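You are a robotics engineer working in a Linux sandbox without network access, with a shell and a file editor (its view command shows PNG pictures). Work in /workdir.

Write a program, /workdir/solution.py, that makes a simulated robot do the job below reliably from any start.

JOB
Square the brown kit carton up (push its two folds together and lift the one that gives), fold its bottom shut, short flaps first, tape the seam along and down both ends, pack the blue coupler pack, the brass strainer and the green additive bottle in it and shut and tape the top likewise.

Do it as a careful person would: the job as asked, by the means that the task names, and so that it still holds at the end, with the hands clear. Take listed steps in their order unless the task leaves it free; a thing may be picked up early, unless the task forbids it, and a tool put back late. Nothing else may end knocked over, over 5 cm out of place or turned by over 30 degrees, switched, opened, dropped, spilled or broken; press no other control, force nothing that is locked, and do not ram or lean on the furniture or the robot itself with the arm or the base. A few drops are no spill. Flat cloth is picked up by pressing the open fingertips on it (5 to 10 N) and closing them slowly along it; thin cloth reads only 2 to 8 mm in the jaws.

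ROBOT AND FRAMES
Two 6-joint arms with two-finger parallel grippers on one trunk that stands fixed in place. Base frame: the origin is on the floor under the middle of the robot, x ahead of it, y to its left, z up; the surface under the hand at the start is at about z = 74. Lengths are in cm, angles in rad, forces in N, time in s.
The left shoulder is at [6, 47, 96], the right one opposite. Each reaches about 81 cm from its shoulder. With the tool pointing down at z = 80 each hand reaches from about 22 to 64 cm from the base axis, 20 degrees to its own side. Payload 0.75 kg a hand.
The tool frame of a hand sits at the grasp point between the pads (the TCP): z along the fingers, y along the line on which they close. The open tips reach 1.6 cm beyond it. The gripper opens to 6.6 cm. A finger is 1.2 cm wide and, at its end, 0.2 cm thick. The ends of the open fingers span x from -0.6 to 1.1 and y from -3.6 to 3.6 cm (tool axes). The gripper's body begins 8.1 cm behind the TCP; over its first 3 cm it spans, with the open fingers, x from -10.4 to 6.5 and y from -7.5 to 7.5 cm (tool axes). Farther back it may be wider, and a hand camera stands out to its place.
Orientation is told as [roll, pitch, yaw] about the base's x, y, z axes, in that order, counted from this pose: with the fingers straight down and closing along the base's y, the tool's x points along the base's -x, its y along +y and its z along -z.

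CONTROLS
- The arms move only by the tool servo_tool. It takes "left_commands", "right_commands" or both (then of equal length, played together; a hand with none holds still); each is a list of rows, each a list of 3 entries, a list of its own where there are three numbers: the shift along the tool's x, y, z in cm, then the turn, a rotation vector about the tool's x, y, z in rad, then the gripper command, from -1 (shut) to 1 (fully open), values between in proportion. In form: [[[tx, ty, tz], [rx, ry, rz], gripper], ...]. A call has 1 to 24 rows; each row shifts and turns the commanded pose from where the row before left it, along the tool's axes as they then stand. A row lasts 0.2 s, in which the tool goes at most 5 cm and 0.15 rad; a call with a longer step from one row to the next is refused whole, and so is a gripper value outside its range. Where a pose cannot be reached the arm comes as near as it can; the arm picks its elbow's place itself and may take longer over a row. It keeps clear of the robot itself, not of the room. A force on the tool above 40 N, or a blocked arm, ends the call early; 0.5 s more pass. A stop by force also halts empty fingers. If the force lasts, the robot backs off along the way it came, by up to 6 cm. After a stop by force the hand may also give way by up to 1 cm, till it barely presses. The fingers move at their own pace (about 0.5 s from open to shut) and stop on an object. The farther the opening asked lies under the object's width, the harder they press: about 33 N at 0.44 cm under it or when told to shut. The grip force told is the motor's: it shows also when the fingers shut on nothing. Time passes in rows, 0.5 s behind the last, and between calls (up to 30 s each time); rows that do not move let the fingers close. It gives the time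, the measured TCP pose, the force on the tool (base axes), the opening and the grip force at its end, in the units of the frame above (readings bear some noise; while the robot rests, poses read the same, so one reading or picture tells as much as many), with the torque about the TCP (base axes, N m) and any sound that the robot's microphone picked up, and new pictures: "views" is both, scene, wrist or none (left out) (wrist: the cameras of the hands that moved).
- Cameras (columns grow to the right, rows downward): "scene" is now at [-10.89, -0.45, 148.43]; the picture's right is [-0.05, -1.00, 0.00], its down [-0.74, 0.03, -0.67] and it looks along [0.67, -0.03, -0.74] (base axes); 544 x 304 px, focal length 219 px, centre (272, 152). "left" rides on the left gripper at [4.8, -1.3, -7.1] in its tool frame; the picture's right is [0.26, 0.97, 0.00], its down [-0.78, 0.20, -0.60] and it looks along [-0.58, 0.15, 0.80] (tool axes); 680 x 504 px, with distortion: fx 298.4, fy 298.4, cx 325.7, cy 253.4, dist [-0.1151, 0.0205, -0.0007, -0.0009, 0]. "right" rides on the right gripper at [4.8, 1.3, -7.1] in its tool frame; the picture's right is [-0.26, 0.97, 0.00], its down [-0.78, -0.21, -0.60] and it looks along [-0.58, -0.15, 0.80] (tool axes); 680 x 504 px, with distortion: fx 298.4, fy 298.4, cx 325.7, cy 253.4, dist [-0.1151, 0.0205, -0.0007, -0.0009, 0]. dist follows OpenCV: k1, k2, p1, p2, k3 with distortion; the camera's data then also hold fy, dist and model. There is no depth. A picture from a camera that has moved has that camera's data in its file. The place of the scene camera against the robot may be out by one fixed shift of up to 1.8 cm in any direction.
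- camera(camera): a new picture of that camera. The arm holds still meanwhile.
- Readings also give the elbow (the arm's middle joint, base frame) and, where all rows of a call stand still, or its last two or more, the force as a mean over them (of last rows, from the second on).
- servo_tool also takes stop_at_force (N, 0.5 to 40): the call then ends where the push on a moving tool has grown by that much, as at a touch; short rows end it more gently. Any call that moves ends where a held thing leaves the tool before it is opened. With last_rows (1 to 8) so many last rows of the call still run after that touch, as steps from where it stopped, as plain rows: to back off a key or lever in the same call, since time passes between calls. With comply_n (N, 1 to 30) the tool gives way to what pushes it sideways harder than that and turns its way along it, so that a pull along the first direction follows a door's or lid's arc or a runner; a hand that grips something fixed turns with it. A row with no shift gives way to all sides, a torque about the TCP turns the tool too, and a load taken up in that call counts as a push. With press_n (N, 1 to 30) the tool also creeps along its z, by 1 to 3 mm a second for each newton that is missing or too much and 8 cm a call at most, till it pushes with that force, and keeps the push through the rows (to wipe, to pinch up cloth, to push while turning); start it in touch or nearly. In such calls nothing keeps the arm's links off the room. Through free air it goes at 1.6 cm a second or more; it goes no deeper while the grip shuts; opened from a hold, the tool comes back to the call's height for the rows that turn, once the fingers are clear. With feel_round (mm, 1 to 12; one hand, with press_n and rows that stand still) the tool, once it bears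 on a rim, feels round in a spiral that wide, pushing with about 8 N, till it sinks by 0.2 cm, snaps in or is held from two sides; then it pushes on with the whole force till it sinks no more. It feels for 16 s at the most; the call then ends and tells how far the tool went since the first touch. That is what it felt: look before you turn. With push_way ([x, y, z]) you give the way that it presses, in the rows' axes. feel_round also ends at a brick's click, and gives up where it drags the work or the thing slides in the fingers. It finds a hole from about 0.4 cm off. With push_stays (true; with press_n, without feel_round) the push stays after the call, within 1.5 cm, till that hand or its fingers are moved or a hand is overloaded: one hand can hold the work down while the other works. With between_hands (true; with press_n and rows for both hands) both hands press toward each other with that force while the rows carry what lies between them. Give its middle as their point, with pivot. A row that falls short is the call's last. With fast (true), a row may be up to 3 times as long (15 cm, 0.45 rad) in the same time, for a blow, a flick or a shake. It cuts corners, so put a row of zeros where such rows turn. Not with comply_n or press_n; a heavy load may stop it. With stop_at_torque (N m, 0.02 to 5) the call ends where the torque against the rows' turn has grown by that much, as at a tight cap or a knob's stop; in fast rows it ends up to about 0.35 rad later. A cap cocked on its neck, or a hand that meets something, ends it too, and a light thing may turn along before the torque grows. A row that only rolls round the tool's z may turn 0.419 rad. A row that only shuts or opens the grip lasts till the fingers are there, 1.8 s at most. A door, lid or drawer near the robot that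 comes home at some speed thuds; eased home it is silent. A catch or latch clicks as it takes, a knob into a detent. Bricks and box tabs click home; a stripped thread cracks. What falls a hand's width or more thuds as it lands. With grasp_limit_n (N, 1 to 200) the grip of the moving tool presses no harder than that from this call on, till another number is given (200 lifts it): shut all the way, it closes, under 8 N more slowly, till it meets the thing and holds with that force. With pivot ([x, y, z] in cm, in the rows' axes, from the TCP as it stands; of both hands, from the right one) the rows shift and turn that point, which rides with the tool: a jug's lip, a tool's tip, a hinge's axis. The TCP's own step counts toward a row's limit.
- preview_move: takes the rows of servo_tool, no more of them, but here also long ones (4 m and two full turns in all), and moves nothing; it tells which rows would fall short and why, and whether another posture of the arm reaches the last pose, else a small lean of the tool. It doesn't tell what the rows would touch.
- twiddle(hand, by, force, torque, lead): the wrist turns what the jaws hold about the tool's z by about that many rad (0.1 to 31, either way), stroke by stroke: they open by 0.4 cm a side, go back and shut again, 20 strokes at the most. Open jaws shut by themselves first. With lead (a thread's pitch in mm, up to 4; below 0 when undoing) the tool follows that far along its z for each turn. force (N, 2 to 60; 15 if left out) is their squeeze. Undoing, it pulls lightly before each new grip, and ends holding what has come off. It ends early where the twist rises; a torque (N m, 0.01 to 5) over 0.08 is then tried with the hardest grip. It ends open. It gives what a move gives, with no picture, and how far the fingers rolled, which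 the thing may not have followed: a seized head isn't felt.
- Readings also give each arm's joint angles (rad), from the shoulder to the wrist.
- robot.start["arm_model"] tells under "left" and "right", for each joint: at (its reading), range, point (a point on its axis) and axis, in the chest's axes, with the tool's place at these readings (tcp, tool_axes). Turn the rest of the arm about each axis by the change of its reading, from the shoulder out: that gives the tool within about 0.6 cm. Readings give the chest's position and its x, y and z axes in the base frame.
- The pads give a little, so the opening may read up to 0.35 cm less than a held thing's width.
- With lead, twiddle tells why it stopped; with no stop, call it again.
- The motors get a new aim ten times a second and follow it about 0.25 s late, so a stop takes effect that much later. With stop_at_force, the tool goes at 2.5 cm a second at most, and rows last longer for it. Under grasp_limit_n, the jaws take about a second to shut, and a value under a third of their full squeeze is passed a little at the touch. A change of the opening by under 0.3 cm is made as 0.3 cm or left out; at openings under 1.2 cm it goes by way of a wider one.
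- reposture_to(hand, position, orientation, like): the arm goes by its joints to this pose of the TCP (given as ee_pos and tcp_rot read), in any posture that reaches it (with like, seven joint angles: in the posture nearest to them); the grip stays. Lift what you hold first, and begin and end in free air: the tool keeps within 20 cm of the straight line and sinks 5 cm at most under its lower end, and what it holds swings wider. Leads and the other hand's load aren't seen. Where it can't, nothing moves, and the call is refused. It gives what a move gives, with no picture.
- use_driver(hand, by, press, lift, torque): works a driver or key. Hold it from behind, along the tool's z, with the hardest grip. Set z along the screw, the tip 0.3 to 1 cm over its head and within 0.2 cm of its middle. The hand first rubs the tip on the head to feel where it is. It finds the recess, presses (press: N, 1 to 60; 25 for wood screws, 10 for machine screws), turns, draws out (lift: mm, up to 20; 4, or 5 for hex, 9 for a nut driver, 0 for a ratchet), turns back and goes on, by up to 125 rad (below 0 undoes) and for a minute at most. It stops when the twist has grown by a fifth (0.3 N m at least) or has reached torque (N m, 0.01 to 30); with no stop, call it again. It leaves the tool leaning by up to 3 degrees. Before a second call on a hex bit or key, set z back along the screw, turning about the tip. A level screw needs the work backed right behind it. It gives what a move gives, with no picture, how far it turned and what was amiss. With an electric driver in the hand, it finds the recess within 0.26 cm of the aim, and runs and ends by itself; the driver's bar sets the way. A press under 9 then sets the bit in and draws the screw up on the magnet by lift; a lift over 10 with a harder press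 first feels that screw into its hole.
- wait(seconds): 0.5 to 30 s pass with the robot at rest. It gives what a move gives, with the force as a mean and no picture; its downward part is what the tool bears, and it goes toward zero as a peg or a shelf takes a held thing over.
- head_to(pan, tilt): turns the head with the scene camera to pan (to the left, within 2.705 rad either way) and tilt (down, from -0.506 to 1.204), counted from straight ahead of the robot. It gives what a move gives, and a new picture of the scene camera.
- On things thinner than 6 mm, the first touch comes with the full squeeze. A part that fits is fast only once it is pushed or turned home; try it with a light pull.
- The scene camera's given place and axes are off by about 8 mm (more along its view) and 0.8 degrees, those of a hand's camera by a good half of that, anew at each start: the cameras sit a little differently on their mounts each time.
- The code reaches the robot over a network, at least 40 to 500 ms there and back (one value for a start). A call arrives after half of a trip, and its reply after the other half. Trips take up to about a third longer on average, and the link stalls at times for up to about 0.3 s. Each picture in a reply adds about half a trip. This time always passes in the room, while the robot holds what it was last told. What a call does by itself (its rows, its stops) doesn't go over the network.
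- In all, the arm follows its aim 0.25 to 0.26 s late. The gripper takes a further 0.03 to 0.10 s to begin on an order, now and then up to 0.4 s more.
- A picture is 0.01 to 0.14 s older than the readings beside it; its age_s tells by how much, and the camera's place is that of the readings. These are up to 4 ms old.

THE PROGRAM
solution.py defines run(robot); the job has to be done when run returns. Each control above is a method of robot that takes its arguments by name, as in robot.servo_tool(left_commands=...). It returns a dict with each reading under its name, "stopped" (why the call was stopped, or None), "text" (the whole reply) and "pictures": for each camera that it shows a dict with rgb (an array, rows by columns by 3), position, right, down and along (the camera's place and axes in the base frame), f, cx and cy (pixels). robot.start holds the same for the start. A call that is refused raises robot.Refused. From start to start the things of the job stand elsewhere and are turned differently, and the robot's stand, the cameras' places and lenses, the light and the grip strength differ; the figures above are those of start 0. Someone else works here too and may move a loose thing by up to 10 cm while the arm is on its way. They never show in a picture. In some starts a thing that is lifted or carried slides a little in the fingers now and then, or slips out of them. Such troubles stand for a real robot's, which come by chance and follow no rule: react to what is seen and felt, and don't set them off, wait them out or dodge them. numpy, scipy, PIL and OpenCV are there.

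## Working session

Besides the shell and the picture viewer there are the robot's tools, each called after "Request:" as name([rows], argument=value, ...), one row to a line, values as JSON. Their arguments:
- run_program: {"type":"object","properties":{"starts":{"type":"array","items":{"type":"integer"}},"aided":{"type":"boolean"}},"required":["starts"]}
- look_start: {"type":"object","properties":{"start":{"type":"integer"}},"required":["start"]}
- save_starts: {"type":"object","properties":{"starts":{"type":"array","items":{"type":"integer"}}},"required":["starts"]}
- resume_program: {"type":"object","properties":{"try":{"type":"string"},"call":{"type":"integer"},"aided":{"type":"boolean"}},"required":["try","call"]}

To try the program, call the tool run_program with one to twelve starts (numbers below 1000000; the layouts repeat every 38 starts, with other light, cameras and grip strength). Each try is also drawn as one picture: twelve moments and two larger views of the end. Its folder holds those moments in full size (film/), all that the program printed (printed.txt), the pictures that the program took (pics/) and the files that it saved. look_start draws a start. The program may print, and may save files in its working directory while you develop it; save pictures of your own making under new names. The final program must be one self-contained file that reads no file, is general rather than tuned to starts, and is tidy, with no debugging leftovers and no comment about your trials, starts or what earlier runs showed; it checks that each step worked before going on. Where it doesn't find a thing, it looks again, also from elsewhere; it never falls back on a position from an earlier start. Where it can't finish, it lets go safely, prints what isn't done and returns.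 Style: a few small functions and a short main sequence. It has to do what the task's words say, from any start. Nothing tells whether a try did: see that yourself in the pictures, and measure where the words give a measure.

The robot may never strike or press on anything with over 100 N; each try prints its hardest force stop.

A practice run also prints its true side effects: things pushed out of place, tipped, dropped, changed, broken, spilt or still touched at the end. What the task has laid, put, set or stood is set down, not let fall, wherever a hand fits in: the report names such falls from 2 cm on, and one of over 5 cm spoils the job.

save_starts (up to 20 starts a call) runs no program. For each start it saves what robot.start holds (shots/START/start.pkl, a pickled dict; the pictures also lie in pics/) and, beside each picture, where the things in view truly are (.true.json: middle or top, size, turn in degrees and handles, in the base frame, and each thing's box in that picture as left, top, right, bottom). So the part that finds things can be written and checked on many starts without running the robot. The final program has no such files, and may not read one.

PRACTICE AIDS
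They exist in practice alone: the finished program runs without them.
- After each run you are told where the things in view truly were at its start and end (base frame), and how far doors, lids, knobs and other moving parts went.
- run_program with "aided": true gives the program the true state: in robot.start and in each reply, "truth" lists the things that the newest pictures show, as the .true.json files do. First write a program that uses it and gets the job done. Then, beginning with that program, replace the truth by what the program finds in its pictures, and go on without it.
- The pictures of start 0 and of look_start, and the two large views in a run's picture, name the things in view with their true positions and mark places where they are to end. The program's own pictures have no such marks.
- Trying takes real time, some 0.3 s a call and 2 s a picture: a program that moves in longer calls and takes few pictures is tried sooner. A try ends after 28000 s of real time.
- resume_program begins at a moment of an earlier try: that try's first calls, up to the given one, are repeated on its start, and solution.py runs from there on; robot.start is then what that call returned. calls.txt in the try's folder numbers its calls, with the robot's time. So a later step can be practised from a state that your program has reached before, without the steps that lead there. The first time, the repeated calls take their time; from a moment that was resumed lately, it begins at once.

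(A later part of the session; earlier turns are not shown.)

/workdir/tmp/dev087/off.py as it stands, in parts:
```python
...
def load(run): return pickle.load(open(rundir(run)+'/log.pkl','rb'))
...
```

View /workdir/tmp/a.png

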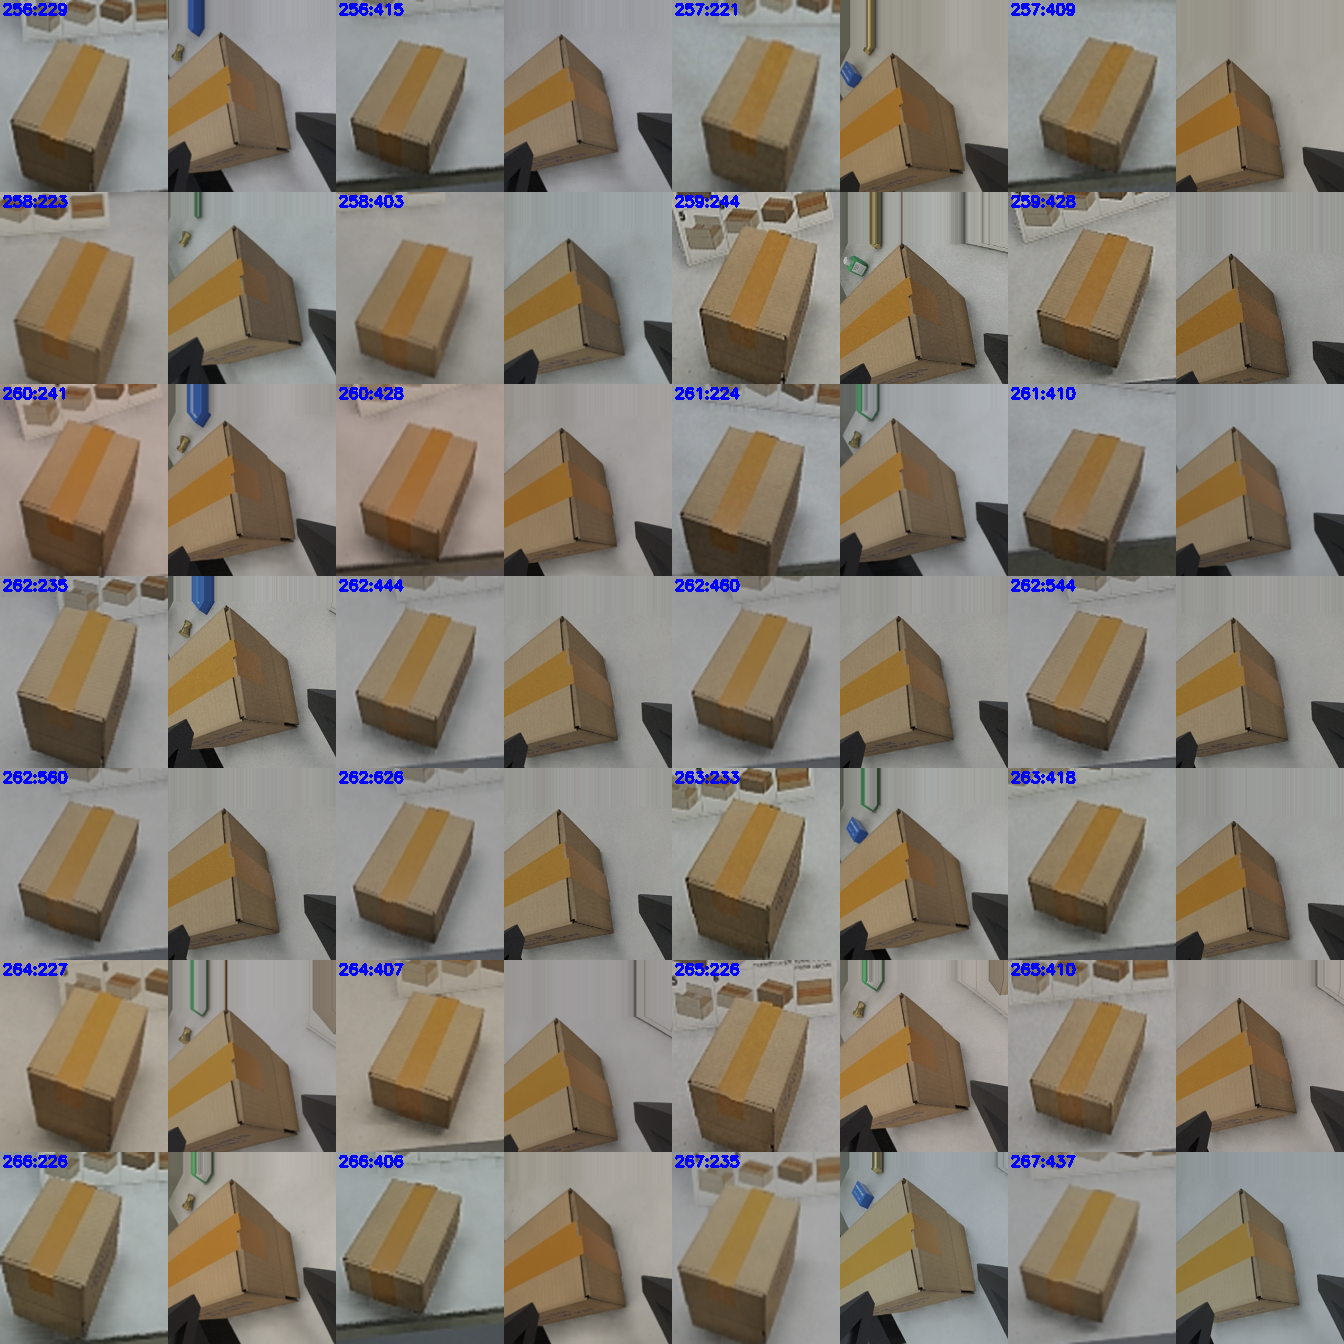

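View /workdir/runs/087_start262/film.png

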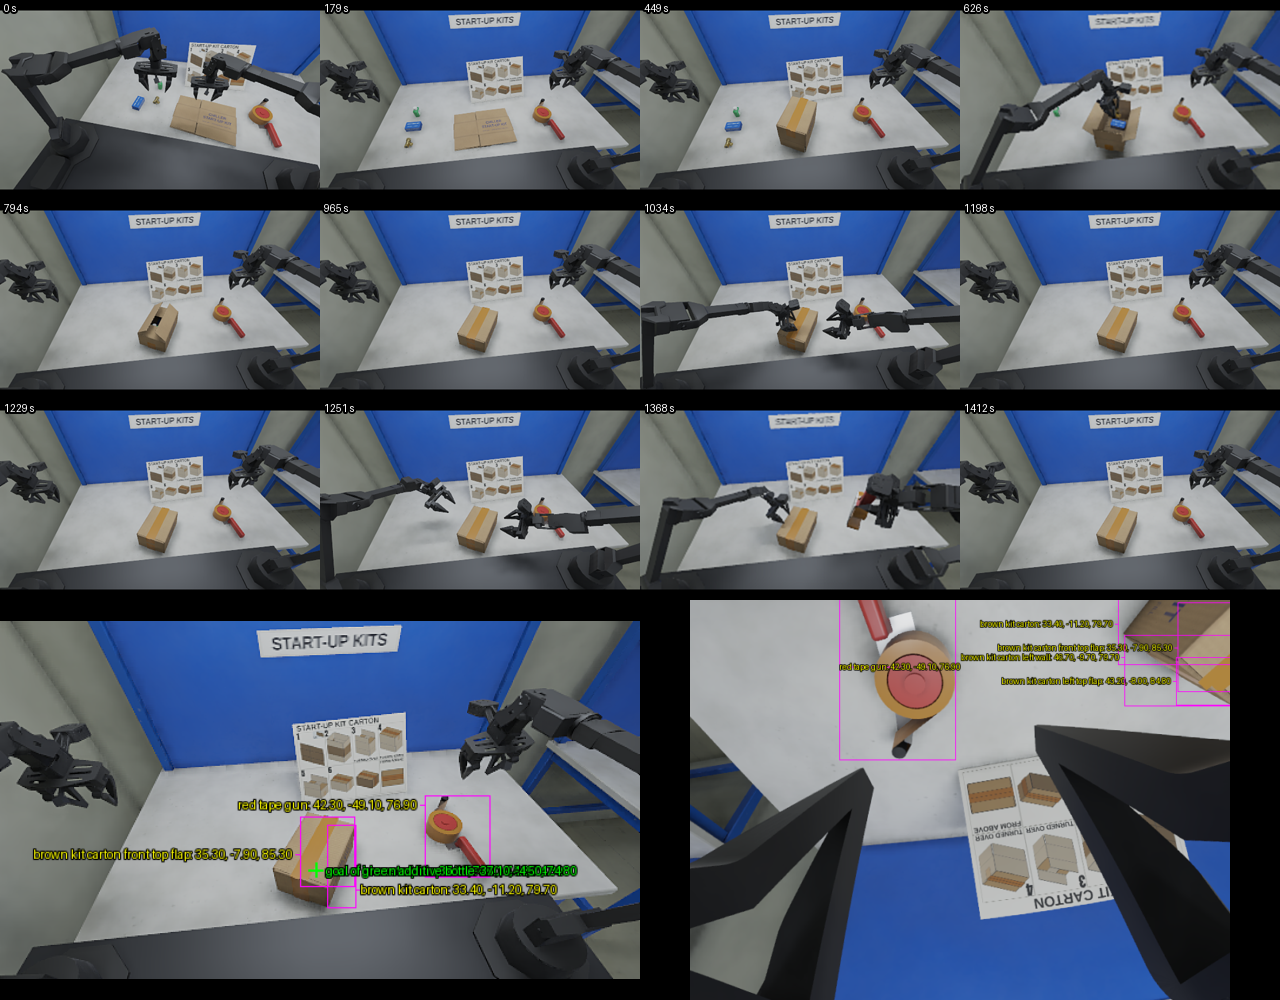

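```bash
cd /workdir && sed -n 900,1290p solution.py
```

```text
    rig.move(speed=7, rest=1, **over(shift, 0))
    rig.move(speed=3, push=dict.fromkeys(starts, 0 * Z), **over(shift, 1))
    rig.move(**over(shift, 10))


def hover(rig, thing, spots, boxes):
    """Hold the left hand over a thing till its own camera sees it where the plan has it."""
    rig.grip['left'], fresh, searched = 1, False, False
    for _ in range(7):
        T = rig.kit[thing]
        plan = plan_transfer(thing, T, spots, boxes, rig.target('left'))
        if plan is None:
            toward = unit((SHOULDER['left'] - T[:3, 3]) * [1, 1, 0])
            drag(rig, {'left': tips(T[:3, 3] + (T[2, 3] - TABLE) * Z, -Z, toward)}, frame(7 * toward))
            rig.kit[thing], fresh, searched = frame(7 * toward) @ T, False, False
            continue
        above = plan[0] @ frame(-9 * Z)
        if fresh and np.linalg.norm((above - rig.target('left'))[:3] * [5, 5, 5, 1]) < 3:
            return plan
        rig.travel(views='wrist', left=rig.solve('left', above, postures('left', above)[0]))
        fresh = best_sighting(rig, rig.views(), thing)
        if fresh:
            rig.kit[thing] = fresh.frame
        elif searched:
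            return plan
        else:
            rig.travel(left=REST)
            rig.kit[thing], searched = search(rig, thing), True
    raise Stuck('the hand finds no way to the %s' % thing.name)


def way_over(start, end, points, boxes):
    """Tool frames from over the start to over the end, just high enough to pass the boxes."""
    level = [blend(start, end, t) for t in np.linspace(0, 1, 13)]
    lifts = [1 + max([1.5] + [h for h in range(3, 22, 2) if room(carry(frame(h * Z) @ T, points), boxes) < 2]) for T in level]
    lifts = np.maximum.accumulate(np.maximum(lifts, lifts[1:] + [0]))
    ups = [frame(h * Z) @ T for h, T in zip(lifts, level)] + [frame(h * Z) @ end for h in np.linspace(lifts[-1], 2.5, 4)]
    return [eased('left', T, 59.3) for T in ups]


def lower(rig, stops, slack):
    """Take the left hand down through its stops, as long as nothing holds it up by more than the slack."""
    for stop in stops:
        if stop is stops[-1]:
            rig.trim('left')
        rig.move(speed=4 if stop is stops[-1] else 7, rest=1, left=stop)
        if rig.lag('left')[2] > slack:
            raise Stuck('the hand meets something on its way down')


def transfer(rig, thing, spots, boxes):
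    """Pick a thing up with the left hand and set it down on one of the spots, or else carry it back."""
    def held():
        return abs(rig.width('left') - width) < 0.9
    boxes = boxes + [PLATE] + [(T, other.half) for other, T in rig.kit.items() if other is not thing]
    G, down, width = hover(rig, thing, spots, boxes)
    rig.move(speed=10, rest=1, views='wrist', left=[G @ frame(-8 * Z), G @ frame(-3.5 * Z)])
    if not in_place(rig.views()[0], thing, rig.kit[thing]):
        raise Stuck('the %s has been moved' % thing.name)
    lower(rig, [G], 0.9)
    rig.jaws(force=13, left=0)
    if not held():
        rig.jaws(left=6.6)
        raise Stuck('the %s was not grasped' % thing.name)
    inside = inv(G) @ rig.kit[thing]
    way = way_over(G, down, np.vstack([hand_points(width), carry(inside, thing_points(thing))]), boxes)
    try:
        rig.move(speed=14, left=way[:-3])
        lower(rig, way[-3:] + [down], 1.5)
    except Stuck:
        if held():
            rig.move(speed=10, left=way_over(G, rig.target('left'), hand_points(6.6) + 4 * Z, boxes)[::-1])
            raise
    if not held():
        raise Stuck('the %s slipped out of the hand' % thing.name)
    rig.jaws(left=min(width + 1.1, 6.6))
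    rig.kit[thing] = down @ inside
    rig.move(speed=10, left=way[:-5:-1] + [eased('left', frame(max(way[-4][2, 3] - down[2, 3], 8) * Z) @ down)])


# ---------------------------------------------------------------- the steps of the job

SEAM = (38.2, -5.5, -0.47)
PACKING = {PACK: ((5.2, -1.3, 1.6), QUARTER, -0.33),
           STRAINER: ((-3.5, -3.2, 1.3), 0, 0.2),
           BOTTLE: ((-1.2, 3.0, 0.6), QUARTER, 0)}
BOTTLE_LYING = ((-3.2, 3.0, 1.2), 0, 0.2)
HINGE = {upended: 18.35, upright: 10.9}


def see(rig, *forms, bend=0.03):
    """Measure the carton anew, in its last form or the likeliest of those given; gives its frame on the table."""
    view = rig.look('scene')
    for span in (13, 28):
        share, measures, shape = max(((*locate(view, shape, np.r_[rig.carton[:3], angles], bend, span), shape)
                                      for shape, angles in forms or [(rig.shape, rig.carton[3:])]), key=lambda fit: fit[0])
        if share > 0.6:
            break
    if share < 0.45:
        raise Stuck('the carton is not seen as it should be')
    U = on_table(*measures[:3])
    corners = np.vstack([carry(inv(U) @ T, block(*zip(-half, half))) for T, half in zip(*shape(measures))])
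    rig.shape, rig.carton, rig.tall = shape, measures, (U, np.abs(corners).max(0))
    return U


def approach(rig, ways):
    """Take both hands to where their ways round the carton begin, till it is still seen in its place."""
    for _ in range(3):
        before = on_table(*rig.carton[:3])
        rig.travel(**{h: ways(h, before) for h in SIDE})
        U = see(rig)
        if np.abs(U - before).max() < 1.5:
            return U
    raise Stuck('the carton does not stay in its place')


def both(stops):
    return {h: stops(h) for h in SIDE}


def work_line(rig):
    """The y at which the flat carton leaves the right hand room beside the tape gun."""
    return max(0, rig.home[1, 3] + 48)


def make_room(rig):
    """Stand the three things in a row on the left, out of the arms' way."""
    for _ in range(7):
        rig.travel(left=REST, right=REST)
        if rig.home is None:
            rig.home = search(rig, GUN)
        view, row = rig.look('scene'), work_line(rig) + 36
        rig.kit = {t: seen.frame if seen else search(rig, t) for t in KIT for seen in [best_sighting(rig, [view], t)]}
        waiting = [t for t in KIT if rig.kit[t][1, 3] < row - 3]
        if not waiting:
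            return
        thing = max(waiting, key=lambda t: rig.kit[t][1, 3] - 0.3 * rig.kit[t][0, 3])
        taken = [T[0, 3] for t, T in rig.kit.items() if t not in waiting]
        spots = [(0.004 * abs(x - rig.kit[thing][0, 3]) + 0.3 * off ** 2, on_table(x, row, yaw + off + QUARTER * (thing is PACK)))
                 for x in (35, 46, 57) if all(abs(x - other) > 5.5 for other in taken)
                 for yaw in (0, np.pi) for off in (0, -0.7, 0.7)]
        transfer(rig, thing, spots, [])
    raise Stuck('the things do not stay out of the way')


def lay_ready(rig):
    """Slide the flat carton to where both hands reach its folds; as soon as it can, the left hand helps to turn it."""
    goal = np.array([41, work_line(rig), -QUARTER])
    for _ in range(5):
        rig.travel(left=REST, right=REST)
        rig.carton = find_flat(rig.look('scene'))
        F = see(rig, (tube, [FLAT]), bend=0.01)
        if (np.abs(goal - rig.carton[:3]) < [2, 1.5, 0.1]).all():
            return
        spots = {'left': -6, 'right': 17} if np.linalg.norm(carry(F, -6 * X) - SHOULDER['left']) < 65 else {'right': 8.5}
        drag(rig, {h: F @ tips([u, 0, 0.9], -Z, -Y) for h, u in spots.items()}, on_table(*goal) @ inv(F))
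    raise Stuck('the flat carton does not slide into place')


def prod(hand, F, u, z, lean):
    """A shut hand with its tips at a fold of the lying carton, leaning in by so many degrees."""
    return F @ tool([u, 0, z], [SIDE[hand] * np.tan(np.radians(lean)), 0, -1], -X) @ frame(-TIP)


def inward(U, force):
    return both(lambda h: SIDE[h] * force * U[:3, 0])


def touch_down(rig, F, fold):
    """Lower the fingertips beside the folds till each is felt to bear on the table."""
    rig.move(speed=10, **both(lambda h: [prod(h, F, fold[h], z, 35) for z in (4, 1.2)]))
    level = dict.fromkeys(SIDE, -0.2)
    for _ in range(8):
        rig.move(speed=2, rest=2, **both(lambda h: prod(h, F, fold[h], level[h], 35)))
        free = [h for h in SIDE if rig.reply[h + '_wrist_force'][2] < 6.5]
        if not free:
            return
        level.update({h: level[h] - 0.22 for h in free})
    raise Stuck('the fingertips do not meet the table')


def break_open(rig):
    """Push the flat carton's two folds together and lift the right one; gives the frame of the wall that lies."""
    def tip(hand):
        return carry(inv(F), rig.tip(hand))
    fold = {'left': -12.2, 'right': 27.6}
    F = approach(rig, lambda h, F: [prod(h, F, fold[h], 8, 35), prod(h, F, fold[h], 0, 35)])
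    touch_down(rig, F, fold)
    low, high = tip('left')[2] + 0.1, tip('right')[2] + 0.62
    rig.move(speed=2, right=prod('right', F, fold['right'], high, 35))
    rig.trim('right', within=0.1)
    u = tip('left')[0] + 0.2
    rig.move(speed=2, right=prod('right', F, u + 36.8, high, 35))
    stop, push = prod('left', F, u, low, 35), inward(F, 24)
    rig.move(speed=0.25, left=stop, right=prod('right', F, u + 36.8, high, 35), push={**push, 'left': push['left'] - 3 * Z})
    if (tip('right') - tip('left'))[0] < 34.5:
        raise Stuck('a fingertip slid over its fold')
    rig.move(speed=1, rest=1, left=stop, right=prod('right', F, u + 36.8, high + 1.1, 35))
    return F @ frame((u + 11.3) * X)


def at_fold(hand, F, angle, radius=14.85):
    """A hand at its fold while the end walls stand at an angle in degrees; from 50 on the carton slides to the right."""
    a, slid = np.radians(angle), np.interp(angle, [50, 110], [0, 8])
    if hand == 'right':
        lean = np.interp(angle, [10, 40, 90, 130], [36, 61, 45, 25])
        return prod(hand, F, 11 + slid + radius * np.cos(a), 0.3 + radius * np.sin(a), lean)
    z = np.interp(angle, [45, 70, 105], [0, 1.05, 3.75])
    u = np.interp(angle, [10, 50], [-10.8, -11.4]) + slid + z / np.tan(a)
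    return prod(hand, F, u, 0.45 + z, np.interp(angle, [10, 60, 105], [36, 38, 63]))


def catch_folds(rig, angle):
    """Set the hands to the folds of a carton that stands partly open; gives the frame that it has slid from."""
    back = frame(-np.interp(angle, [50, 110], [0, 8]) * X)
    F = approach(rig, lambda h, F: [frame([0, 4 * SIDE[h], 7]) @ at_fold(h, F @ back, angle)]) @ back
    rig.move(speed=6, **both(lambda h: [frame(gap * SIDE[h] * Y) @ at_fold(h, F, angle) for gap in (2, 0)]))
    return F


def raise_walls(rig, F, start):
    """Swing the end walls up from an angle in degrees, and on past square so that they spring back to it."""
    for end, force in ((14, 20), (25, 12), (40, 6), (60, 3), (110, 0.5)):
        if end > start:
            angles, start = np.linspace(start, end, 6)[1:], end
            rig.move(speed=5, push=inward(F, force), **both(lambda h: [at_fold(h, F, a) for a in angles]))
            if end < 100 and (rig.lag('right') - rig.lag('left')) @ F[:3, 0] > 1.5:
                raise Stuck('the fold does not give')
    rig.move(left=[prod('left', F, -16, 8, 63), prod('left', F, -22, 16, 45)], push=inward(F, 0))
    rig.move(speed=5, rest=3, push=inward(F, 0), right=[at_fold('right', F, a) for a in (120, 130, 140, 149)])
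    rig.move(speed=7, right=[at_fold('right', F @ frame(np.interp(a, [50, 110], [8, 0]) * X), a, 15.4 if a > 60 else 20)
                             for a in range(140, 59, -10)])
    rig.move(right=prod('right', F, 31, 18, 45))
    rig.carton = place_of(F @ frame(8 * X))


def square_up(rig):
    angle = np.degrees(rig.carton[3]) if rig.shape else 0
    if angle < 12:
        lay_ready(rig)
    rig.grip.update(left=-1, right=-1)
    if angle < 73:
        raise_walls(rig, break_open(rig) if angle < 12 else catch_folds(rig, angle), max(angle, 7))
    see(rig, (tube, [FLAT]), (tube, [1.45]), bend=0.3)
    if abs(rig.carton[3] - QUARTER) > 0.3:
        raise Stuck('the carton does not stay square')


def carry_between(rig, clasp, way, force, speed):
    """Press both hands on opposite walls, take the carton along a way of frames, and let go."""
    def push(T, force):
        return both(lambda h: force * clasp(h, T, 0)[:3, 2])
    rig.move(speed=9, **both(lambda h: [clasp(h, way[0], 3), clasp(h, way[0], 0)]))
    rig.move(speed=0.3, push=push(way[0], force), **both(lambda h: clasp(h, way[0], -0.1)))
    for T in way[1:]:
        rig.move(speed=speed, push=push(T, force), **both(lambda h: clasp(h, T, -0.1)))
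    rig.move(speed=4, push=push(T, 0), **both(lambda h: clasp(h, T, 1.5)))
    rig.move(**both(lambda h: [frame(2 * Z) @ clasp(h, T, 4), frame((TABLE + 25 - T[2, 3]) * Z) @ clasp(h, T, 6)]))


def stand_up(rig):
    """Lift the squared carton by its end walls and stand it bottom up."""
    def clasp(hand, T, gap):
        return T @ tips([-SIDE[hand] * (11.36 + gap), -1.3, 0], SIDE[hand] * X, -Z)

    def way():
        start = lying(*rig.carton)
        turning = [frame(np.r_[start[:2, 3], TABLE + z], start[:3, :3] @ turn(X, -QUARTER * share))
                   for share, z in ((0, 13), (0.1, 16.5), (0.3, 17.5), (0.5, 18), (0.75, 17.5), (1, 15))]
        end = on_table(*goal) @ frame(15 * Z, turn(X, np.pi))
        return [start] + turning + [blend(turning[-1], end, 0.5), end, frame(-1.8 * Z) @ end]
    if rig.shape is upended:
        return
    if rig.carton[3] < QUARTER - 0.3:
        square_up(rig)
    goal = (40.5, -7, -1.08)
    rig.grip.update(left=1, right=1)
    approach(rig, lambda h, _: [frame(6 * Z) @ clasp(h, way()[0], 5)] + [clasp(h, T, 0) for T in way()])
    carry_between(rig, clasp, way(), 9.5, 8)
    rig.carton = np.array(goal)
    see(rig, (upended, OPEN))


def fold_short(rig):
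    """Fold both short flaps in, pinch their creases so that they stay, and slide the carton to where it is taped."""
    def straddle(hand, U, x, z, lean=0.0):
        s = -SIDE[hand]
        return eased(hand, U @ tips([s * x, 0, HINGE[rig.shape] + z], [-s * lean, 0, -1], -s * Y), 59.5)
    rig.grip.update(left=1, right=1)
    goal = on_table(*SEAM)
    U = approach(rig, lambda h, U: [straddle(h, U, 18, 9, 0.2), straddle(h, U, 11, 0), straddle(h, goal, 11, 0)])
    rig.move(speed=10, **both(lambda h: straddle(h, U, 17.5, 4.8, 0.2)))
    rig.move(speed=5, **both(lambda h: [straddle(h, U, 13, 4.6, 0.2), straddle(h, U, 10.6, 3, 0.15)]))
    for force in (4, 7, 10):
        down = both(lambda h: [straddle(h, U, 10.3, 0, 0.05), straddle(h, U, 11, -1.9)])
        rig.move(speed=5, rest=1, push=both(lambda h: -force * Z), **down)
        rig.jaws(left=1.15, right=1.15)
        if all(rig.width(h) < 1.75 and rig.tip(h)[2] < TABLE + HINGE[rig.shape] - 1.2 for h in SIDE):
            break
        rig.jaws(left=6.6, right=6.6)
    else:
        raise Stuck('the short flaps do not fold in')
    rig.push = both(lambda h: 0 * Z)
    for share, z in ((0.1, -1.5), (0.4, -1.5), (0.7, -1.5), (1, -1.5), (1, -1.9)):
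        rig.move(tries=6, speed=8, **both(lambda h: straddle(h, blend(U, goal, share), 11, z)))
    rig.jaws(left=6.6, right=6.6)
    rig.move(speed=10, **both(lambda h: [straddle(h, goal, 10.5, 2), straddle(h, goal, 11, 10)]))
    rig.carton[:3], rig.carton[3::2] = SEAM, QUARTER


def fold_long(rig):
    """Fold both long flaps shut and leave the left hand holding them down."""
    def behind(hand, U, angle, out=0.0):
        s, a = SIDE[hand], np.radians(angle)
        lean = np.radians(np.interp(angle, [-55, 0, 90], [82, 55, 45 - 9 * s]))
        radius = 5.9 if hand == 'left' else np.interp(angle, [35, 80, 90], [6.2, 5.9, 5.3])
        tip = [-3.5, s * (7.68 + out), HINGE[rig.shape] + 0.35] + turn(X, s * a) @ [0, s * 0.5, radius]
        return U @ tips(tip, [0, -s * np.sin(lean), -np.cos(lean)], -Z)
    first = min(np.degrees(rig.carton[4::2].min()), 0) - 12
    rig.grip.update(left=1, right=1)
    U = approach(rig, lambda h, U: [frame(4 * Z) @ behind(h, U, first, 4), behind(h, U, 90)])
    if astray(rig):
        raise Stuck('the carton is not where it can be taped')
    rig.move(speed=9, **both(lambda h: [behind(h, U, first, 3)] + [behind(h, U, a) for a in np.linspace(first, -3, 4)]))
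    for angles in ((10, 20, 35), (50, 70, 80, 90)):
        push = both(lambda h: -4 * SIDE[h] * U[:3, :3] @ turn(X, SIDE[h] * np.radians(angles[-1]))[:, 1])
        rig.move(speed=4, push=push, **both(lambda h: [behind(h, U, a) for a in angles]))
        if min(rig.lag(h) @ unit(push[h]) for h in SIDE) < -1.2:
            raise Stuck('the long flaps do not fold in')
    pivot = carry(U, [-0.2, 1.78, HINGE[rig.shape] + 0.5])
    swing = [frame(pivot, turn(Z, yaw) @ turn(U[:3, 1], rock)) @ frame(-pivot) @ behind('left', U, 90)
             for yaw, rock in ((0, 0.15), (0.55, 0.15), (0.55, 0))]
    rig.move(speed=4, rest=1, left=swing)
    rig.move(left=swing[-1], push={'left': -13 * Z})
    rig.move(right=[frame(2 * Z) @ behind('right', U, 90), frame(8 * Z) @ behind('right', U, 90, 12)], push={'right': 0 * Z})
    see(rig, (rig.shape, SHUT))
    if astray(rig) or rig.lag('left')[2] < -0.8:
        raise Stuck('the long flaps slipped from under the hands')


def carry_by_sides(rig, way):
    """Take the standing carton by its long walls along a way that is reckoned from its frame."""
    def clasp(hand, T, gap):
        return T @ tips([0, SIDE[hand] * (7.86 + gap), -1.6], -SIDE[hand] * Y, Z + SIDE[hand] * X)
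    rig.grip.update(left=1, right=1)
    U = approach(rig, lambda h, U: [frame(6 * Z) @ clasp(h, way(U)[0], 5)] + [clasp(h, T, 0) for T in way(U)])
    carry_between(rig, clasp, way(U), 10, 6)


def astray(rig):
    """Whether the carton stands too far from where both arms have room to tape it."""
    return (np.abs(rig.carton[:3] - SEAM) > [2.8, 2.8, 0.17]).any()


def bring_back(rig):
    """Lift the carton back to where it is taped."""
    middle = frame(13.15 * Z) if rig.shape is upended else frame(5.8 * Z, turn(Y, np.pi))
    carry_by_sides(rig, lambda U: [blend(U, on_table(*SEAM), share) @ frame(z * Z) @ middle
                                   for share, z in ((0, 0), (0, 2), (1, 2), (1, 0))])
    rig.carton[:3] = SEAM


def turn_over(rig):
    """Lift the carton and stand it on its taped bottom."""
    def way(U):
        return [blend(U, on_table(*goal), share) @ frame([2.5 * np.sin(np.pi * share), 0, z], turn(Y, np.pi * share))
                for share, z in zip(shares, heights)]
    goal = (37.5, -2, -0.37)
    shares = (0, 0, 0.1, 0.25, 0.4, 0.55, 0.7, 0.85, 1, 1)
    heights = (13.15, 15, 17.5, 19, 19, 16, 14.5, 12.5, 8, 5.8)
    if rig.shape is not upright:
        carry_by_sides(rig, way)
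        rig.carton = np.array(goal)
        see(rig, (upright, OPEN))


def spread_flaps(rig):
    """Bend the long top flaps outward so that a hand fits into the carton."""
    def over(hand, U, y, z, lean=33):
        s = SIDE[hand]
        return U @ tips([0, s * y, HINGE[upright] + 0.4 + z], [0, -s * np.tan(np.radians(lean)), -1], [0, s, -1])

    def on_flap(hand, U, angle):
        _, y, z = turn(X, -np.radians(angle)) @ [0, -0.6, 5]
        return over(hand, U, 7.68 + y, z, max(12 + angle / 2, 33))
    U = approach(rig, lambda h, U: [over(h, U, 13, 12), over(h, U, 5.8, 9), on_flap(h, U, 100)])
    rig.move(speed=8, **both(lambda h: [over(h, U, 5.8, 9), over(h, U, 5.8, 6), over(h, U, 8.5, 5)]))
    rig.move(speed=6, rest=1, **both(lambda h: [on_flap(h, U, a) for a in (50, 65, 85, 104)]))
    rig.move(speed=9, **both(lambda h: [on_flap(h, U, 75), on_flap(h, U, 45), over(h, U, 8, 7), over(h, U, 14, 14)]))
    see(rig, (upright, SPREAD), bend=0.3)
```

```bash
cd /workdir && sed -n 1290,1645p solution.py
```

```text
    see(rig, (upright, SPREAD), bend=0.3)
    if rig.carton[4::2].max() > -0.6:
        raise Stuck('the top flaps do not stay spread')


def unpacked(rig, U):
    """Look over the table and into the carton; gives the things that are not in it."""
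    def inside(T):
        return (np.abs(carry(inv(U), T[:3, 3])) < [11, 7.5, 10]).all()
    scene = rig.look('scene')
    rig.grip['left'] = 1
    rig.travel(views='wrist', left=[gaze('left', carry(U, [1, 0.5, 33]), carry(U, 4 * X), -2.75)])
    for thing in KIT:
        seen = find_thing(rig.views()[0], thing, level=TABLE + 0.7)
        if not (seen and inside(seen.frame)):
            seen = not inside(rig.kit[thing]) and best_sighting(rig, [scene], thing)
        if seen and seen.misfit < 0.25:
            rig.kit[thing] = seen.frame
    return [thing for thing in KIT if not inside(rig.kit[thing])]


def pack(rig):
    """Set the three things into the carton, the tall one in the middle where the short flaps pass it."""
    for _ in range(6):
        rig.travel(left=REST, right=REST)
        U = see(rig, bend=0.1)
        waiting = unpacked(rig, U)
        if not waiting:
            return
        thing = waiting[0]
        point, yaw, lean = BOTTLE_LYING if thing is BOTTLE and rig.kit[thing][2, 2] < 0.8 else PACKING[thing]
        walls = [(T @ frame(-2 * Y), half + [0.5, 3.1 if half[0] < 9 else 2, 0])
                 for k, (T, half) in enumerate(zip(*upright(rig.carton))) if k % 3 != 1]
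        spots = [(0.6 * abs(off) + 0.2 * np.linalg.norm(shift),
                  U @ frame(point + shift, turn(Y, lean) @ turn(Z, yaw + half + off)))
                 for half in (0, np.pi) for off in (0, QUARTER) for shift in block((-0.6, 0, 0.6), (-0.7, 0, 0.7), [0])]
        transfer(rig, thing, spots, walls)
    raise Stuck('the things do not stay in the carton')


# ---------------------------------------------------------------- taping

ROLLER = np.array([13.75, -5.1, 0])
HUB = np.array([3.3, 0.85, 2.3])
RED_EDGES = np.array([[x, y, 1.4 * s, 0, 0, s] for x in np.linspace(-14.5, -11, 4) for y, s in ((-2.5, -1), (-0.9, 1))]
                     + [[-15.2, -0.8, z, -0.8, 0.6, 0] for z in (-0.6, 0, 0.6)]
                     + [[3.3 + 3.6 * c, 0.85 + 3.6 * s, 2.65, 1.8 * c, 1.8 * s, 0] for c, s in COMPASS.T[::2]])
TAPE_EDGES = np.array([[x, 12.7 - 1.127 * x, 2.4 * s, 0, 0, s] for x in (12, 13, 14, 14.8) for s in (-1, 1)])


def handle(tilt=0.68, twist=0.0):
    """The tool frame on the tape gun's handle, in the gun's frame."""
    return frame([-4.9, -1.65, -0.9], turn(X, twist)) @ tool(0, [np.sin(tilt), 0, -np.cos(tilt)], -Y)


def over_gun(rig, G):
    """Joint vector over a gun that lies at G, and the grasp on it, twisted a little where the wrist is at its end."""
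    for twist in (0, 0.03, -0.03, 0.06, -0.06, 0.1, -0.1):
        way = [frame(7.5 * Z) @ G @ handle(0.86, twist), G @ handle(twist=twist)]
        joints = np.array([rig.solve('right', T, (postures('right', T) or [REST])[0]) for T in way])
        if np.abs(joints[:, 3]).max() < 3.02 and np.ptp(joints[:, 3]) < 1.5:
            return joints[0], way[1]
    raise Stuck('the tape gun lies out of reach')


def hold(rig, H):
    """Note how the right hand holds the gun: its tool frame in the gun's frame, or None."""
    rig.held = H
    rig.load['right'] = [] if H is None else [(carry(inv(H), [3.3, 0, 0]), 4.2 * Z)]
    rig.point['right'] = TIP if H is None else carry(inv(H), ROLLER)
    rig.hull['right'] = HULL if H is None else np.vstack([HULL, carry(inv(H), block((-15.5, 4, 15.5), (-6.3, 4), (-3, 3)))])


def take_gun(rig, G):
    """Grasp the gun that lies near G by its handle, once the hand's camera sees it where it is aimed at."""
    rig.grip['right'] = 1
    for _ in range(4):
        rig.travel(views='wrist', right=over_gun(rig, G)[0])
        seen, before = find_thing(rig.views()[0], GUN) or find_thing(rig.look('scene'), GUN), G
        if not seen:
            raise Stuck('the tape gun is not in its place')
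        G = seen.frame
        if np.abs((G - before)[:2] * [8, 8, 8, 1]).max() < 1.5:
            break
    above, grasp = over_gun(rig, G)
    rig.move(speed=8, rest=1, right=[above, grasp])
    rig.trim('right')
    rig.jaws(right=3.4)
    rig.jaws(right=0)
    if not 1.6 < rig.width('right') < 2.8:
        raise Stuck('the tape gun was not grasped')
    hold(rig, handle())
    rig.move(speed=6, right=above)


def put_gun_back(rig):
    above, grasp = over_gun(rig, rig.home)
    rig.travel(speed=14, right=above)
    rig.move(speed=6, rest=1, right=frame(0.2 * Z) @ grasp)
    hold(rig, None)
    rig.jaws(right=6.6)
    rig.move(speed=12, right=above)


def tidy_gun(rig):
    """See that the gun lies where it was found; if not, slide it there by its hub and swing its handle round."""
    for _ in range(9):
        rig.travel(left=REST, right=REST)
        G = search(rig, GUN)
        hub, way, yaw = carry(G, HUB), carry(rig.home - G, HUB), place_of(inv(G) @ rig.home)[2]
        if np.linalg.norm(way) > (3 if abs(yaw) < 0.25 else 8):
            drag(rig, {'right': tips(hub, 0.47 * X - Z, -X)}, frame(way))
        elif abs(yaw) >= 0.25:
            swing = frame(hub, turn(Z, np.sign(yaw) * min(abs(yaw) + 0.15, 1))) @ frame(-hub)
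            drag(rig, {'right': G @ tips([-10, -1.65, -0.5], -Z, -np.copysign(X, G[0, 0]))}, swing)
        else:
            return
    raise Stuck('the tape gun is not back in its place')


def measure_grip(rig):
    """See from the edges of its handle, hub and tape how the upright gun sits in the hand: pitched, slid and sunk."""
    def contrast(edges, hue):
        image = view.vivid * ((view.hue + 30) % 360 < hue + 30)
        inner, outer = ((edges[:, :3] + s * edges[:, 3:]) @ guns[:, :3, :3].transpose(0, 2, 1) + guns[:, None, :3, 3]
                        for s in (-0.45, 0.45))
        return np.nan_to_num(sample(image, view.pixels(inner)) - sample(image, view.pixels(outer))).sum(1)
    view = rig.look('scene')
    slips = block(np.linspace(-0.4, 0.4, 55), np.linspace(-3, 1.5, 19), np.linspace(-1.6, 1.6, 17))
    guns = rig.pose('right') @ inv([frame([slid, 0, sunk]) @ handle(0.68 + pitch) for pitch, slid, sunk in slips])
    score = contrast(RED_EDGES, 17) + contrast(TAPE_EDGES, 50) - np.abs(slips) @ [0.7, 0.03, 0.2]
    if score.max() < 1.4:
        raise Stuck('the tape gun sits badly in the hand')
    pitch, slid, sunk = slips[score.argmax()]
    hold(rig, frame([slid * (abs(slid) > 1.1), 0, sunk]) @ handle(0.68 + pitch))


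def seam(rig):
    """The frame on the middle of the seam that is up."""
    return on_table(*rig.carton[:3]) @ frame((HINGE[rig.shape] + 0.55) * Z)


def gun_at(rig, along, z, tilt, yaw=0.0):
    """The tool frame that has the gun's roller at a place by the seam, its handle tilted ahead by so many degrees."""
    a, sag = np.radians(tilt), 0.013 * tilt - 0.15
    G = seam(rig) @ frame([along, sag, z], turn(Z, yaw)) @ tool(0, -Y, [np.cos(a), 0, np.sin(a)]) @ frame(-ROLLER)
    return eased('right', G @ rig.held, 59.8, rig.point['right'])


def roll(rig, stops, push=(0, 0, 0), speed=3.5):
    """Take the gun through its stops; gives what was heard: tape rips as it is laid and snaps as it is cut."""
    rig.move(speed=speed, rest=1, push={'right': seam(rig)[:3, :3] @ push}, right=[gun_at(rig, *stop) for stop in stops])
    return rig.heard


def feel(rig, way, level):
    """Correct how far the roller stands out of the hand: it presses one way on a face at a known level."""
    S = seam(rig)
    beyond = carry(inv(S) @ rig.pose('right'), rig.point['right']) @ way - level
    gun = inv(S) @ rig.target('right') @ inv(rig.held)
    hold(rig, frame(beyond * way @ gun[:3, :3]) @ rig.held)


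def lay(rig, start, end, push, speed, rips=1):
    """Roll from one stop to the next under a push. Till the tape has been heard to rip off so many times,
    go over that stretch again, pressing harder and a little to either side."""
    def stroke(push):
        heard = roll(rig, [start], push, speed) + roll(rig, [end], push, speed)
        if np.linalg.norm(np.cross(rig.lag('right'), seam(rig)[:3, :3] @ unit(push))) > 2:
            raise Stuck('the roller is caught')
        return heard.count('rip')
    rips -= stroke(push)
    grip, off = rig.held, -0.8 * unit(push)[[0, 2, 1]]
    for shift in (-0.9, 0.9, -1.8, 1.8, 0):
        if rips > 0:
            roll(rig, [end + off])
            hold(rig, frame(shift * Z) @ grip)
            roll(rig, [start + off])
            rips -= stroke(1.25 * push)
    return rips <= 0


def start_strip(rig):
    """Stick the tape to the far wall and roll it up onto the seam, passing the edge without pressing."""
    shown = gun_at(rig, 16, 1, 0, yaw=-0.35)
    rig.travel(speed=14, right=rig.solve('right', shown, postures('right', shown)[0]))
    measure_grip(rig)
    roll(rig, [(14.8, -5.3, -3)], speed=7)
    roll(rig, [(13.5, -5.3, -3)])
    if not lay(rig, (12.5, -4.6, -3), (12.5, -0.3, -3), -8 * X, 1.5, rips=2):
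        raise Stuck('the tape does not stick to the end wall')
    roll(rig, [(13, 0.2, -3)], speed=1.5)
    roll(rig, [(12.8, 2.7, 3), (9, 2.7, 6)])
    if not lay(rig, (8.75, 1, 8), (6.5, 1, 8), -7 * Z, 2.5):
        raise Stuck('the tape does not stick to the seam')
    feel(rig, -Z, -1.3)
    lay(rig, (6.5, 1, 8), (4, 1, 8), -7 * Z, 3)


def finish_strip(rig):
    """Roll on along the seam, pass the edge without pressing, and roll down the near wall."""
    stops = [(4, 1, 8), (-1.5, 1.1, 15), (-6.5, 1.1, 30), (-11.4, 1.1, 46)]
    for start, end in zip(stops, stops[1:]):
        lay(rig, start, end, -7 * Z, 4)
    roll(rig, [(-12.2, 1.4, 48)], speed=2)
    roll(rig, [(-14.8, 1.5, 56), (-14.8, -1.3, 68), (-14.1, -1.3, 68)], speed=4)
    roll(rig, [(-13.4, -1.2, 68)], 6 * X, 1.5)
    feel(rig, X, -12.15)
    roll(rig, [(-12.5, -1.2, 68)], 6 * X, 1.5)
    lay(rig, (-12.5, -2.3, 67), (-12.5, -5.1, 64), 6 * X, 1.5)


def cut_strip(rig):
    """Rock the gun back onto its blade, harder and harder, till the tape is heard to part."""
    for k, (z, tilt) in enumerate(((-5, 50), (-4.8, 43), (-4.5, 37), (-3.8, 37), (-3.5, 50), (-3.2, 38), (-3, 28))):
        clear = max(2.55 * np.cos(np.radians(tilt)) - np.sin(np.radians(tilt)) - 1.2, 0)
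        if roll(rig, [(-12.5 - clear, z, tilt)], (5 + 0.5 * k) * X).endswith('snap'):
            return
    raise Stuck('the tape was not cut')


def lift_gun(rig):
    """Draw the gun off the carton: out from the wall that it is at, up, and away to the right."""
    G = inv(seam(rig)) @ rig.target('right') @ inv(rig.held)
    (along, across, z), tilt = carry(G, ROLLER), np.degrees(np.arctan2(G[0, 0], -G[2, 0]))
    if abs(across) < 10:
        along = 16 * np.sign(along) if z < 0.5 else along
        roll(rig, [(along, z + 1, tilt)])
        away = gun_at(rig, along, 21.5 - HINGE[rig.shape], min(tilt, 30))
        rig.move(speed=12, right=[away, frame([3, -32, 0]) @ away])


def bear_down(rig, T):
    """Press the left hand on the long flaps at T, and follow them as far as they give."""
    for _ in range(3):
        rig.move(speed=1, rest=1, push={'left': -13 * Z}, left=T)
        if rig.lag('left')[2] > -0.12:
            break
        T = frame(max(rig.lag('left')[2], -0.4) * Z) @ T


def tape(rig):
    """Lay a strip of tape while the left hand holds the long flaps down and makes way for the gun."""
    holding = rig.target('left')
    take_gun(rig, rig.home)
    bear_down(rig, holding)
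    see(rig)
    start_strip(rig)
    aside = seam(rig) @ tips([-1, 6.5, 0], [0, -0.75, -1], -Z)
    rig.move(speed=7, push={'left': 0 * Z}, left=[frame(2 * Z) @ rig.target('left'), frame(2 * Z) @ aside, aside])
    rig.move(rest=1, push={'left': -18 * Z}, left=aside)
    finish_strip(rig)
    cut_strip(rig)
    lift_gun(rig)
    rig.move(speed=3, push={'left': 0 * Z}, left=frame(Z) @ aside)
    rig.move(left=[frame(3 * Z) @ aside, frame([0, 8, 8]) @ aside])
    put_gun_back(rig)


def band(view, U, points):
    """How clearly the tape, which is redder than the card, shows across the seam at each of the points."""
    across = np.arange(-6.5, 6.51, 0.25)
    redness = (view.colour[..., 0] - view.colour[..., 1]) / (view.bright + 0.1)
    lines = sample(redness, view.pixels(carry(U, points[:, None] + across[:, None] * Y)))
    windows = np.abs(across - across[18:-18, None]) < 2.4
    return (lines @ (windows / windows.sum(1)[:, None] - ~windows / (~windows).sum(1)[:, None]).T).max(1)


def taped(rig):
    """See whether the tape covers the seam and runs down both end walls, with no gap."""
    rig.travel(left=REST, right=REST)
    see(rig, bend=0.1)
    S, scene, tail = seam(rig), rig.look('scene'), block([11.4], [0], (-1.5, -3, -4.7))
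    top, near = band(scene, S, block(np.linspace(-10.2, 10.2, 12), [0], [0])), band(scene, S, tail * [-1, 1, 1])
    rig.travel(views='wrist', right=[gaze('right', carry(S, [22, -12, 15]), carry(S, [11, 0, -3]), 2.0)])
    far = band(rig.views()[0], S, tail * [1, 1, 0.9])
    rig.travel(right=REST)
    return all(shown.min() > max(0.03, even * shown.max()) for shown, even in ((top, 0.35), (near, 0.72), (far, 0.45)))


def shut(rig):
    """Fold the end of the carton that is up, short flaps first, and tape it."""
    tidy_gun(rig)
    long_flaps = rig.carton[4::2]
    if long_flaps.min() > 1.4 and taped(rig):
        return
    if long_flaps.max() < 0.35:
        fold_short(rig)
    elif astray(rig):
        bring_back(rig)
    fold_long(rig)
    tape(rig)
    tidy_gun(rig)
    if not taped(rig):
        raise Stuck('the tape does not cover the seam and both ends')


# ---------------------------------------------------------------- the job

STEPS = (('finding the carton', calibrate, ()),
         ('making room for the carton', make_room, ()),
         ('squaring it up', square_up, (tube,)),
         ('standing it bottom up', stand_up, (tube, upended)),
         ('shutting and taping its bottom', shut, (upended,)),
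         ('turning it over', turn_over, (upended, upright)),
         ('spreading its top flaps', spread_flaps, (upright,)),
         ('packing the three things', pack, (upright,)),
         ('shutting and taping its top', shut, (upright,)))


def let_go(rig):
    """Lay down what the hands hold, draw them back and take them out of the way."""
    rig.anchor(*SIDE)
    careful = suppress(Stuck, rig.robot.Refused)
    for _ in range(3):
        with careful:
            if rig.held is not None and rig.width('right') > 1.5:
                lift_gun(rig)
                put_gun_back(rig)
    hold(rig, None)
    for hand in SIDE:
        with careful:
            if rig.grip[hand] == -1 and rig.width(hand) > 1.5:
                low = frame((TABLE + 2 - rig.target(hand)[2, 3]) * Z) @ rig.target(hand)
                rig.attempt(speed=3, stop_at_force=15, **{hand: eased(hand, low)})
        with careful:
            rig.jaws(**{hand: 6.6})
            rig.move(speed=8, **{hand: eased(hand, rig.target(hand) @ frame(-7 * Z))})
    with careful:
        rig.travel(left=REST, right=REST)


def persist(rig, step, shapes):
    """Do a step; after a failure, look at the carton anew and try again."""
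    for again in range(4):
        try:
            if again and rig.shape in shapes:
                see(rig, *[(shape, angles) for shape in shapes for angles in FORMS[shape]], bend=0.2)
            step(rig)
            return True
        except (Stuck, rig.robot.Refused) as trouble:
            print('Trouble: %s.' % trouble)
            let_go(rig)
    return False


def run(robot):
    rig = Rig(robot)
    for k, (_, step, shapes) in enumerate(STEPS):
        if not persist(rig, step, shapes):
            print('Not done: %s.' % ', '.join(name for name, _, _ in STEPS[k:]))
            return
    print('The carton is packed and taped.')
```

```bash
cd /workdir && cat dev/tails.py | head -40; cat > tmp/v1.py <<'E'
import sys,glob,os,json,cv2,numpy as np
def px(j,p):
    d=np.array(p)-j['position']; z=d@j['along']; return j['cx']+j['f']*(d@j['right'])/z, j['cy']+j['f']*(d@j['down'])/z
tiles=[]
for d in sorted(sum((glob.glob(a) for a in sys.argv[1:]),[])):
    for f in sorted(glob.glob(d+'/pics/*_right.png')):
        n=int(os.path.basename(f)[:3]); has=lambda k:os.path.exists('%s/pics/%03d_scene.png'%(d,k)); m=[k for k in range(n-1,n-4,-1) if has(k) and has(k-1)]
        if n<100 or not m or json.load(open(f[:-3]+'json'))['position'][0]<48: continue
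        s='%s/pics/%03d_scene'%(d,m[0])
        js,jw=json.load(open(s+'.json')),json.load(open(f[:-3]+'json'))
        top=jw['position'][2]-15
        im=(cv2.imread(s+'.png').astype(np.float32)+cv2.imread('%s/pics/%03d_scene.png'%(d,m[0]-1)))/2
        a=cv2.getRectSubPix(im,(int(js['f']*.32),int(js['f']*.28)),px(js,[28,-0.5,top-4]))
        a=cv2.resize(a,(224,196),interpolation=cv2.INTER_CUBIC)
        w=np.median(a[a.min(2)>np.percentile(a.min(2),85)],0); a=a/w
        l=a.mean(2,keepdims=True); a=np.clip((l+2.2*(a-l))*(np.maximum(l,.05)**-.5)*200,0,255).astype(np.uint8)
        cv2.putText(a,'%s:%d'%(d[-3:],n),(2,14),0,.5,(255,0,0),2); tiles.append(a)
while len(tiles)%6: tiles.append(tiles[0]*0)
cv2.imwrite('tmp/b.png',np.vstack([np.hstack(tiles[i:i+6]) for i in range(0,len(tiles),6)])); print(len(tiles))
E
python tmp/v1.py 'runs/087*'
```

```text
# unrolled picture of the seam track: near wall (scene), top (scene), far wall (wrist); 1 cm ticks
exec(open('/workdir/dev/off.py').read())
rows=[]
for run in sys.argv[1:]:
    L=load(run); ns=[n[0] for n in L[0]['notes'] if n[1]=='band']; E={e['n']:e for e in L[1:]}
    for a,b in zip(ns[::2],ns[1::2]):
        st=E[b]['rig']; top=HINGE[globals()[st['shape']]]+.55; S=on_table(*st['carton'][:3])@frame(top*Z)
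        vs=View('scene',E[a]['r']['pictures']['scene'],None).correct(st['cal']); vw=View('right',E[b]['r']['pictures']['right'],qq(E[b]['r'],'right')).correct(st['cal'])
        ys=np.arange(-5,5,.08)
        def patch(v,P):
            px=v.pixels(carry(S,P[None]+ys[:,None,None]*Y)).astype(np.float32); return cv2.remap(v.rgb[:,:,::-1].copy(),px[...,0],px[...,1],cv2.INTER_CUBIC)
        d=np.arange(0,12,.08); s=np.arange(-11.36,11.36,.08)
        im=np.hstack([patch(vs,block([-11.36],[0],-d[::-1])),patch(vs,block(s,[0],[0])),patch(vw,block([11.36],[0],-d))])
        for k in range(0,12,1):
            for x in (149-int(k/.08),150+len(s)+int(k/.08)): im[:(14 if k%5==0 else 7),x]=255
        cv2.putText(im,f'{run} {a}',(200,18),0,.55,(255,255,255),1); rows.append(im)
if len(rows)%2: rows.append(rows[0]*0)
cv2.imwrite('tmp/a.png',np.vstack([np.hstack(rows[i:i+2]) for i in range(0,len(rows),2)]))
30
```

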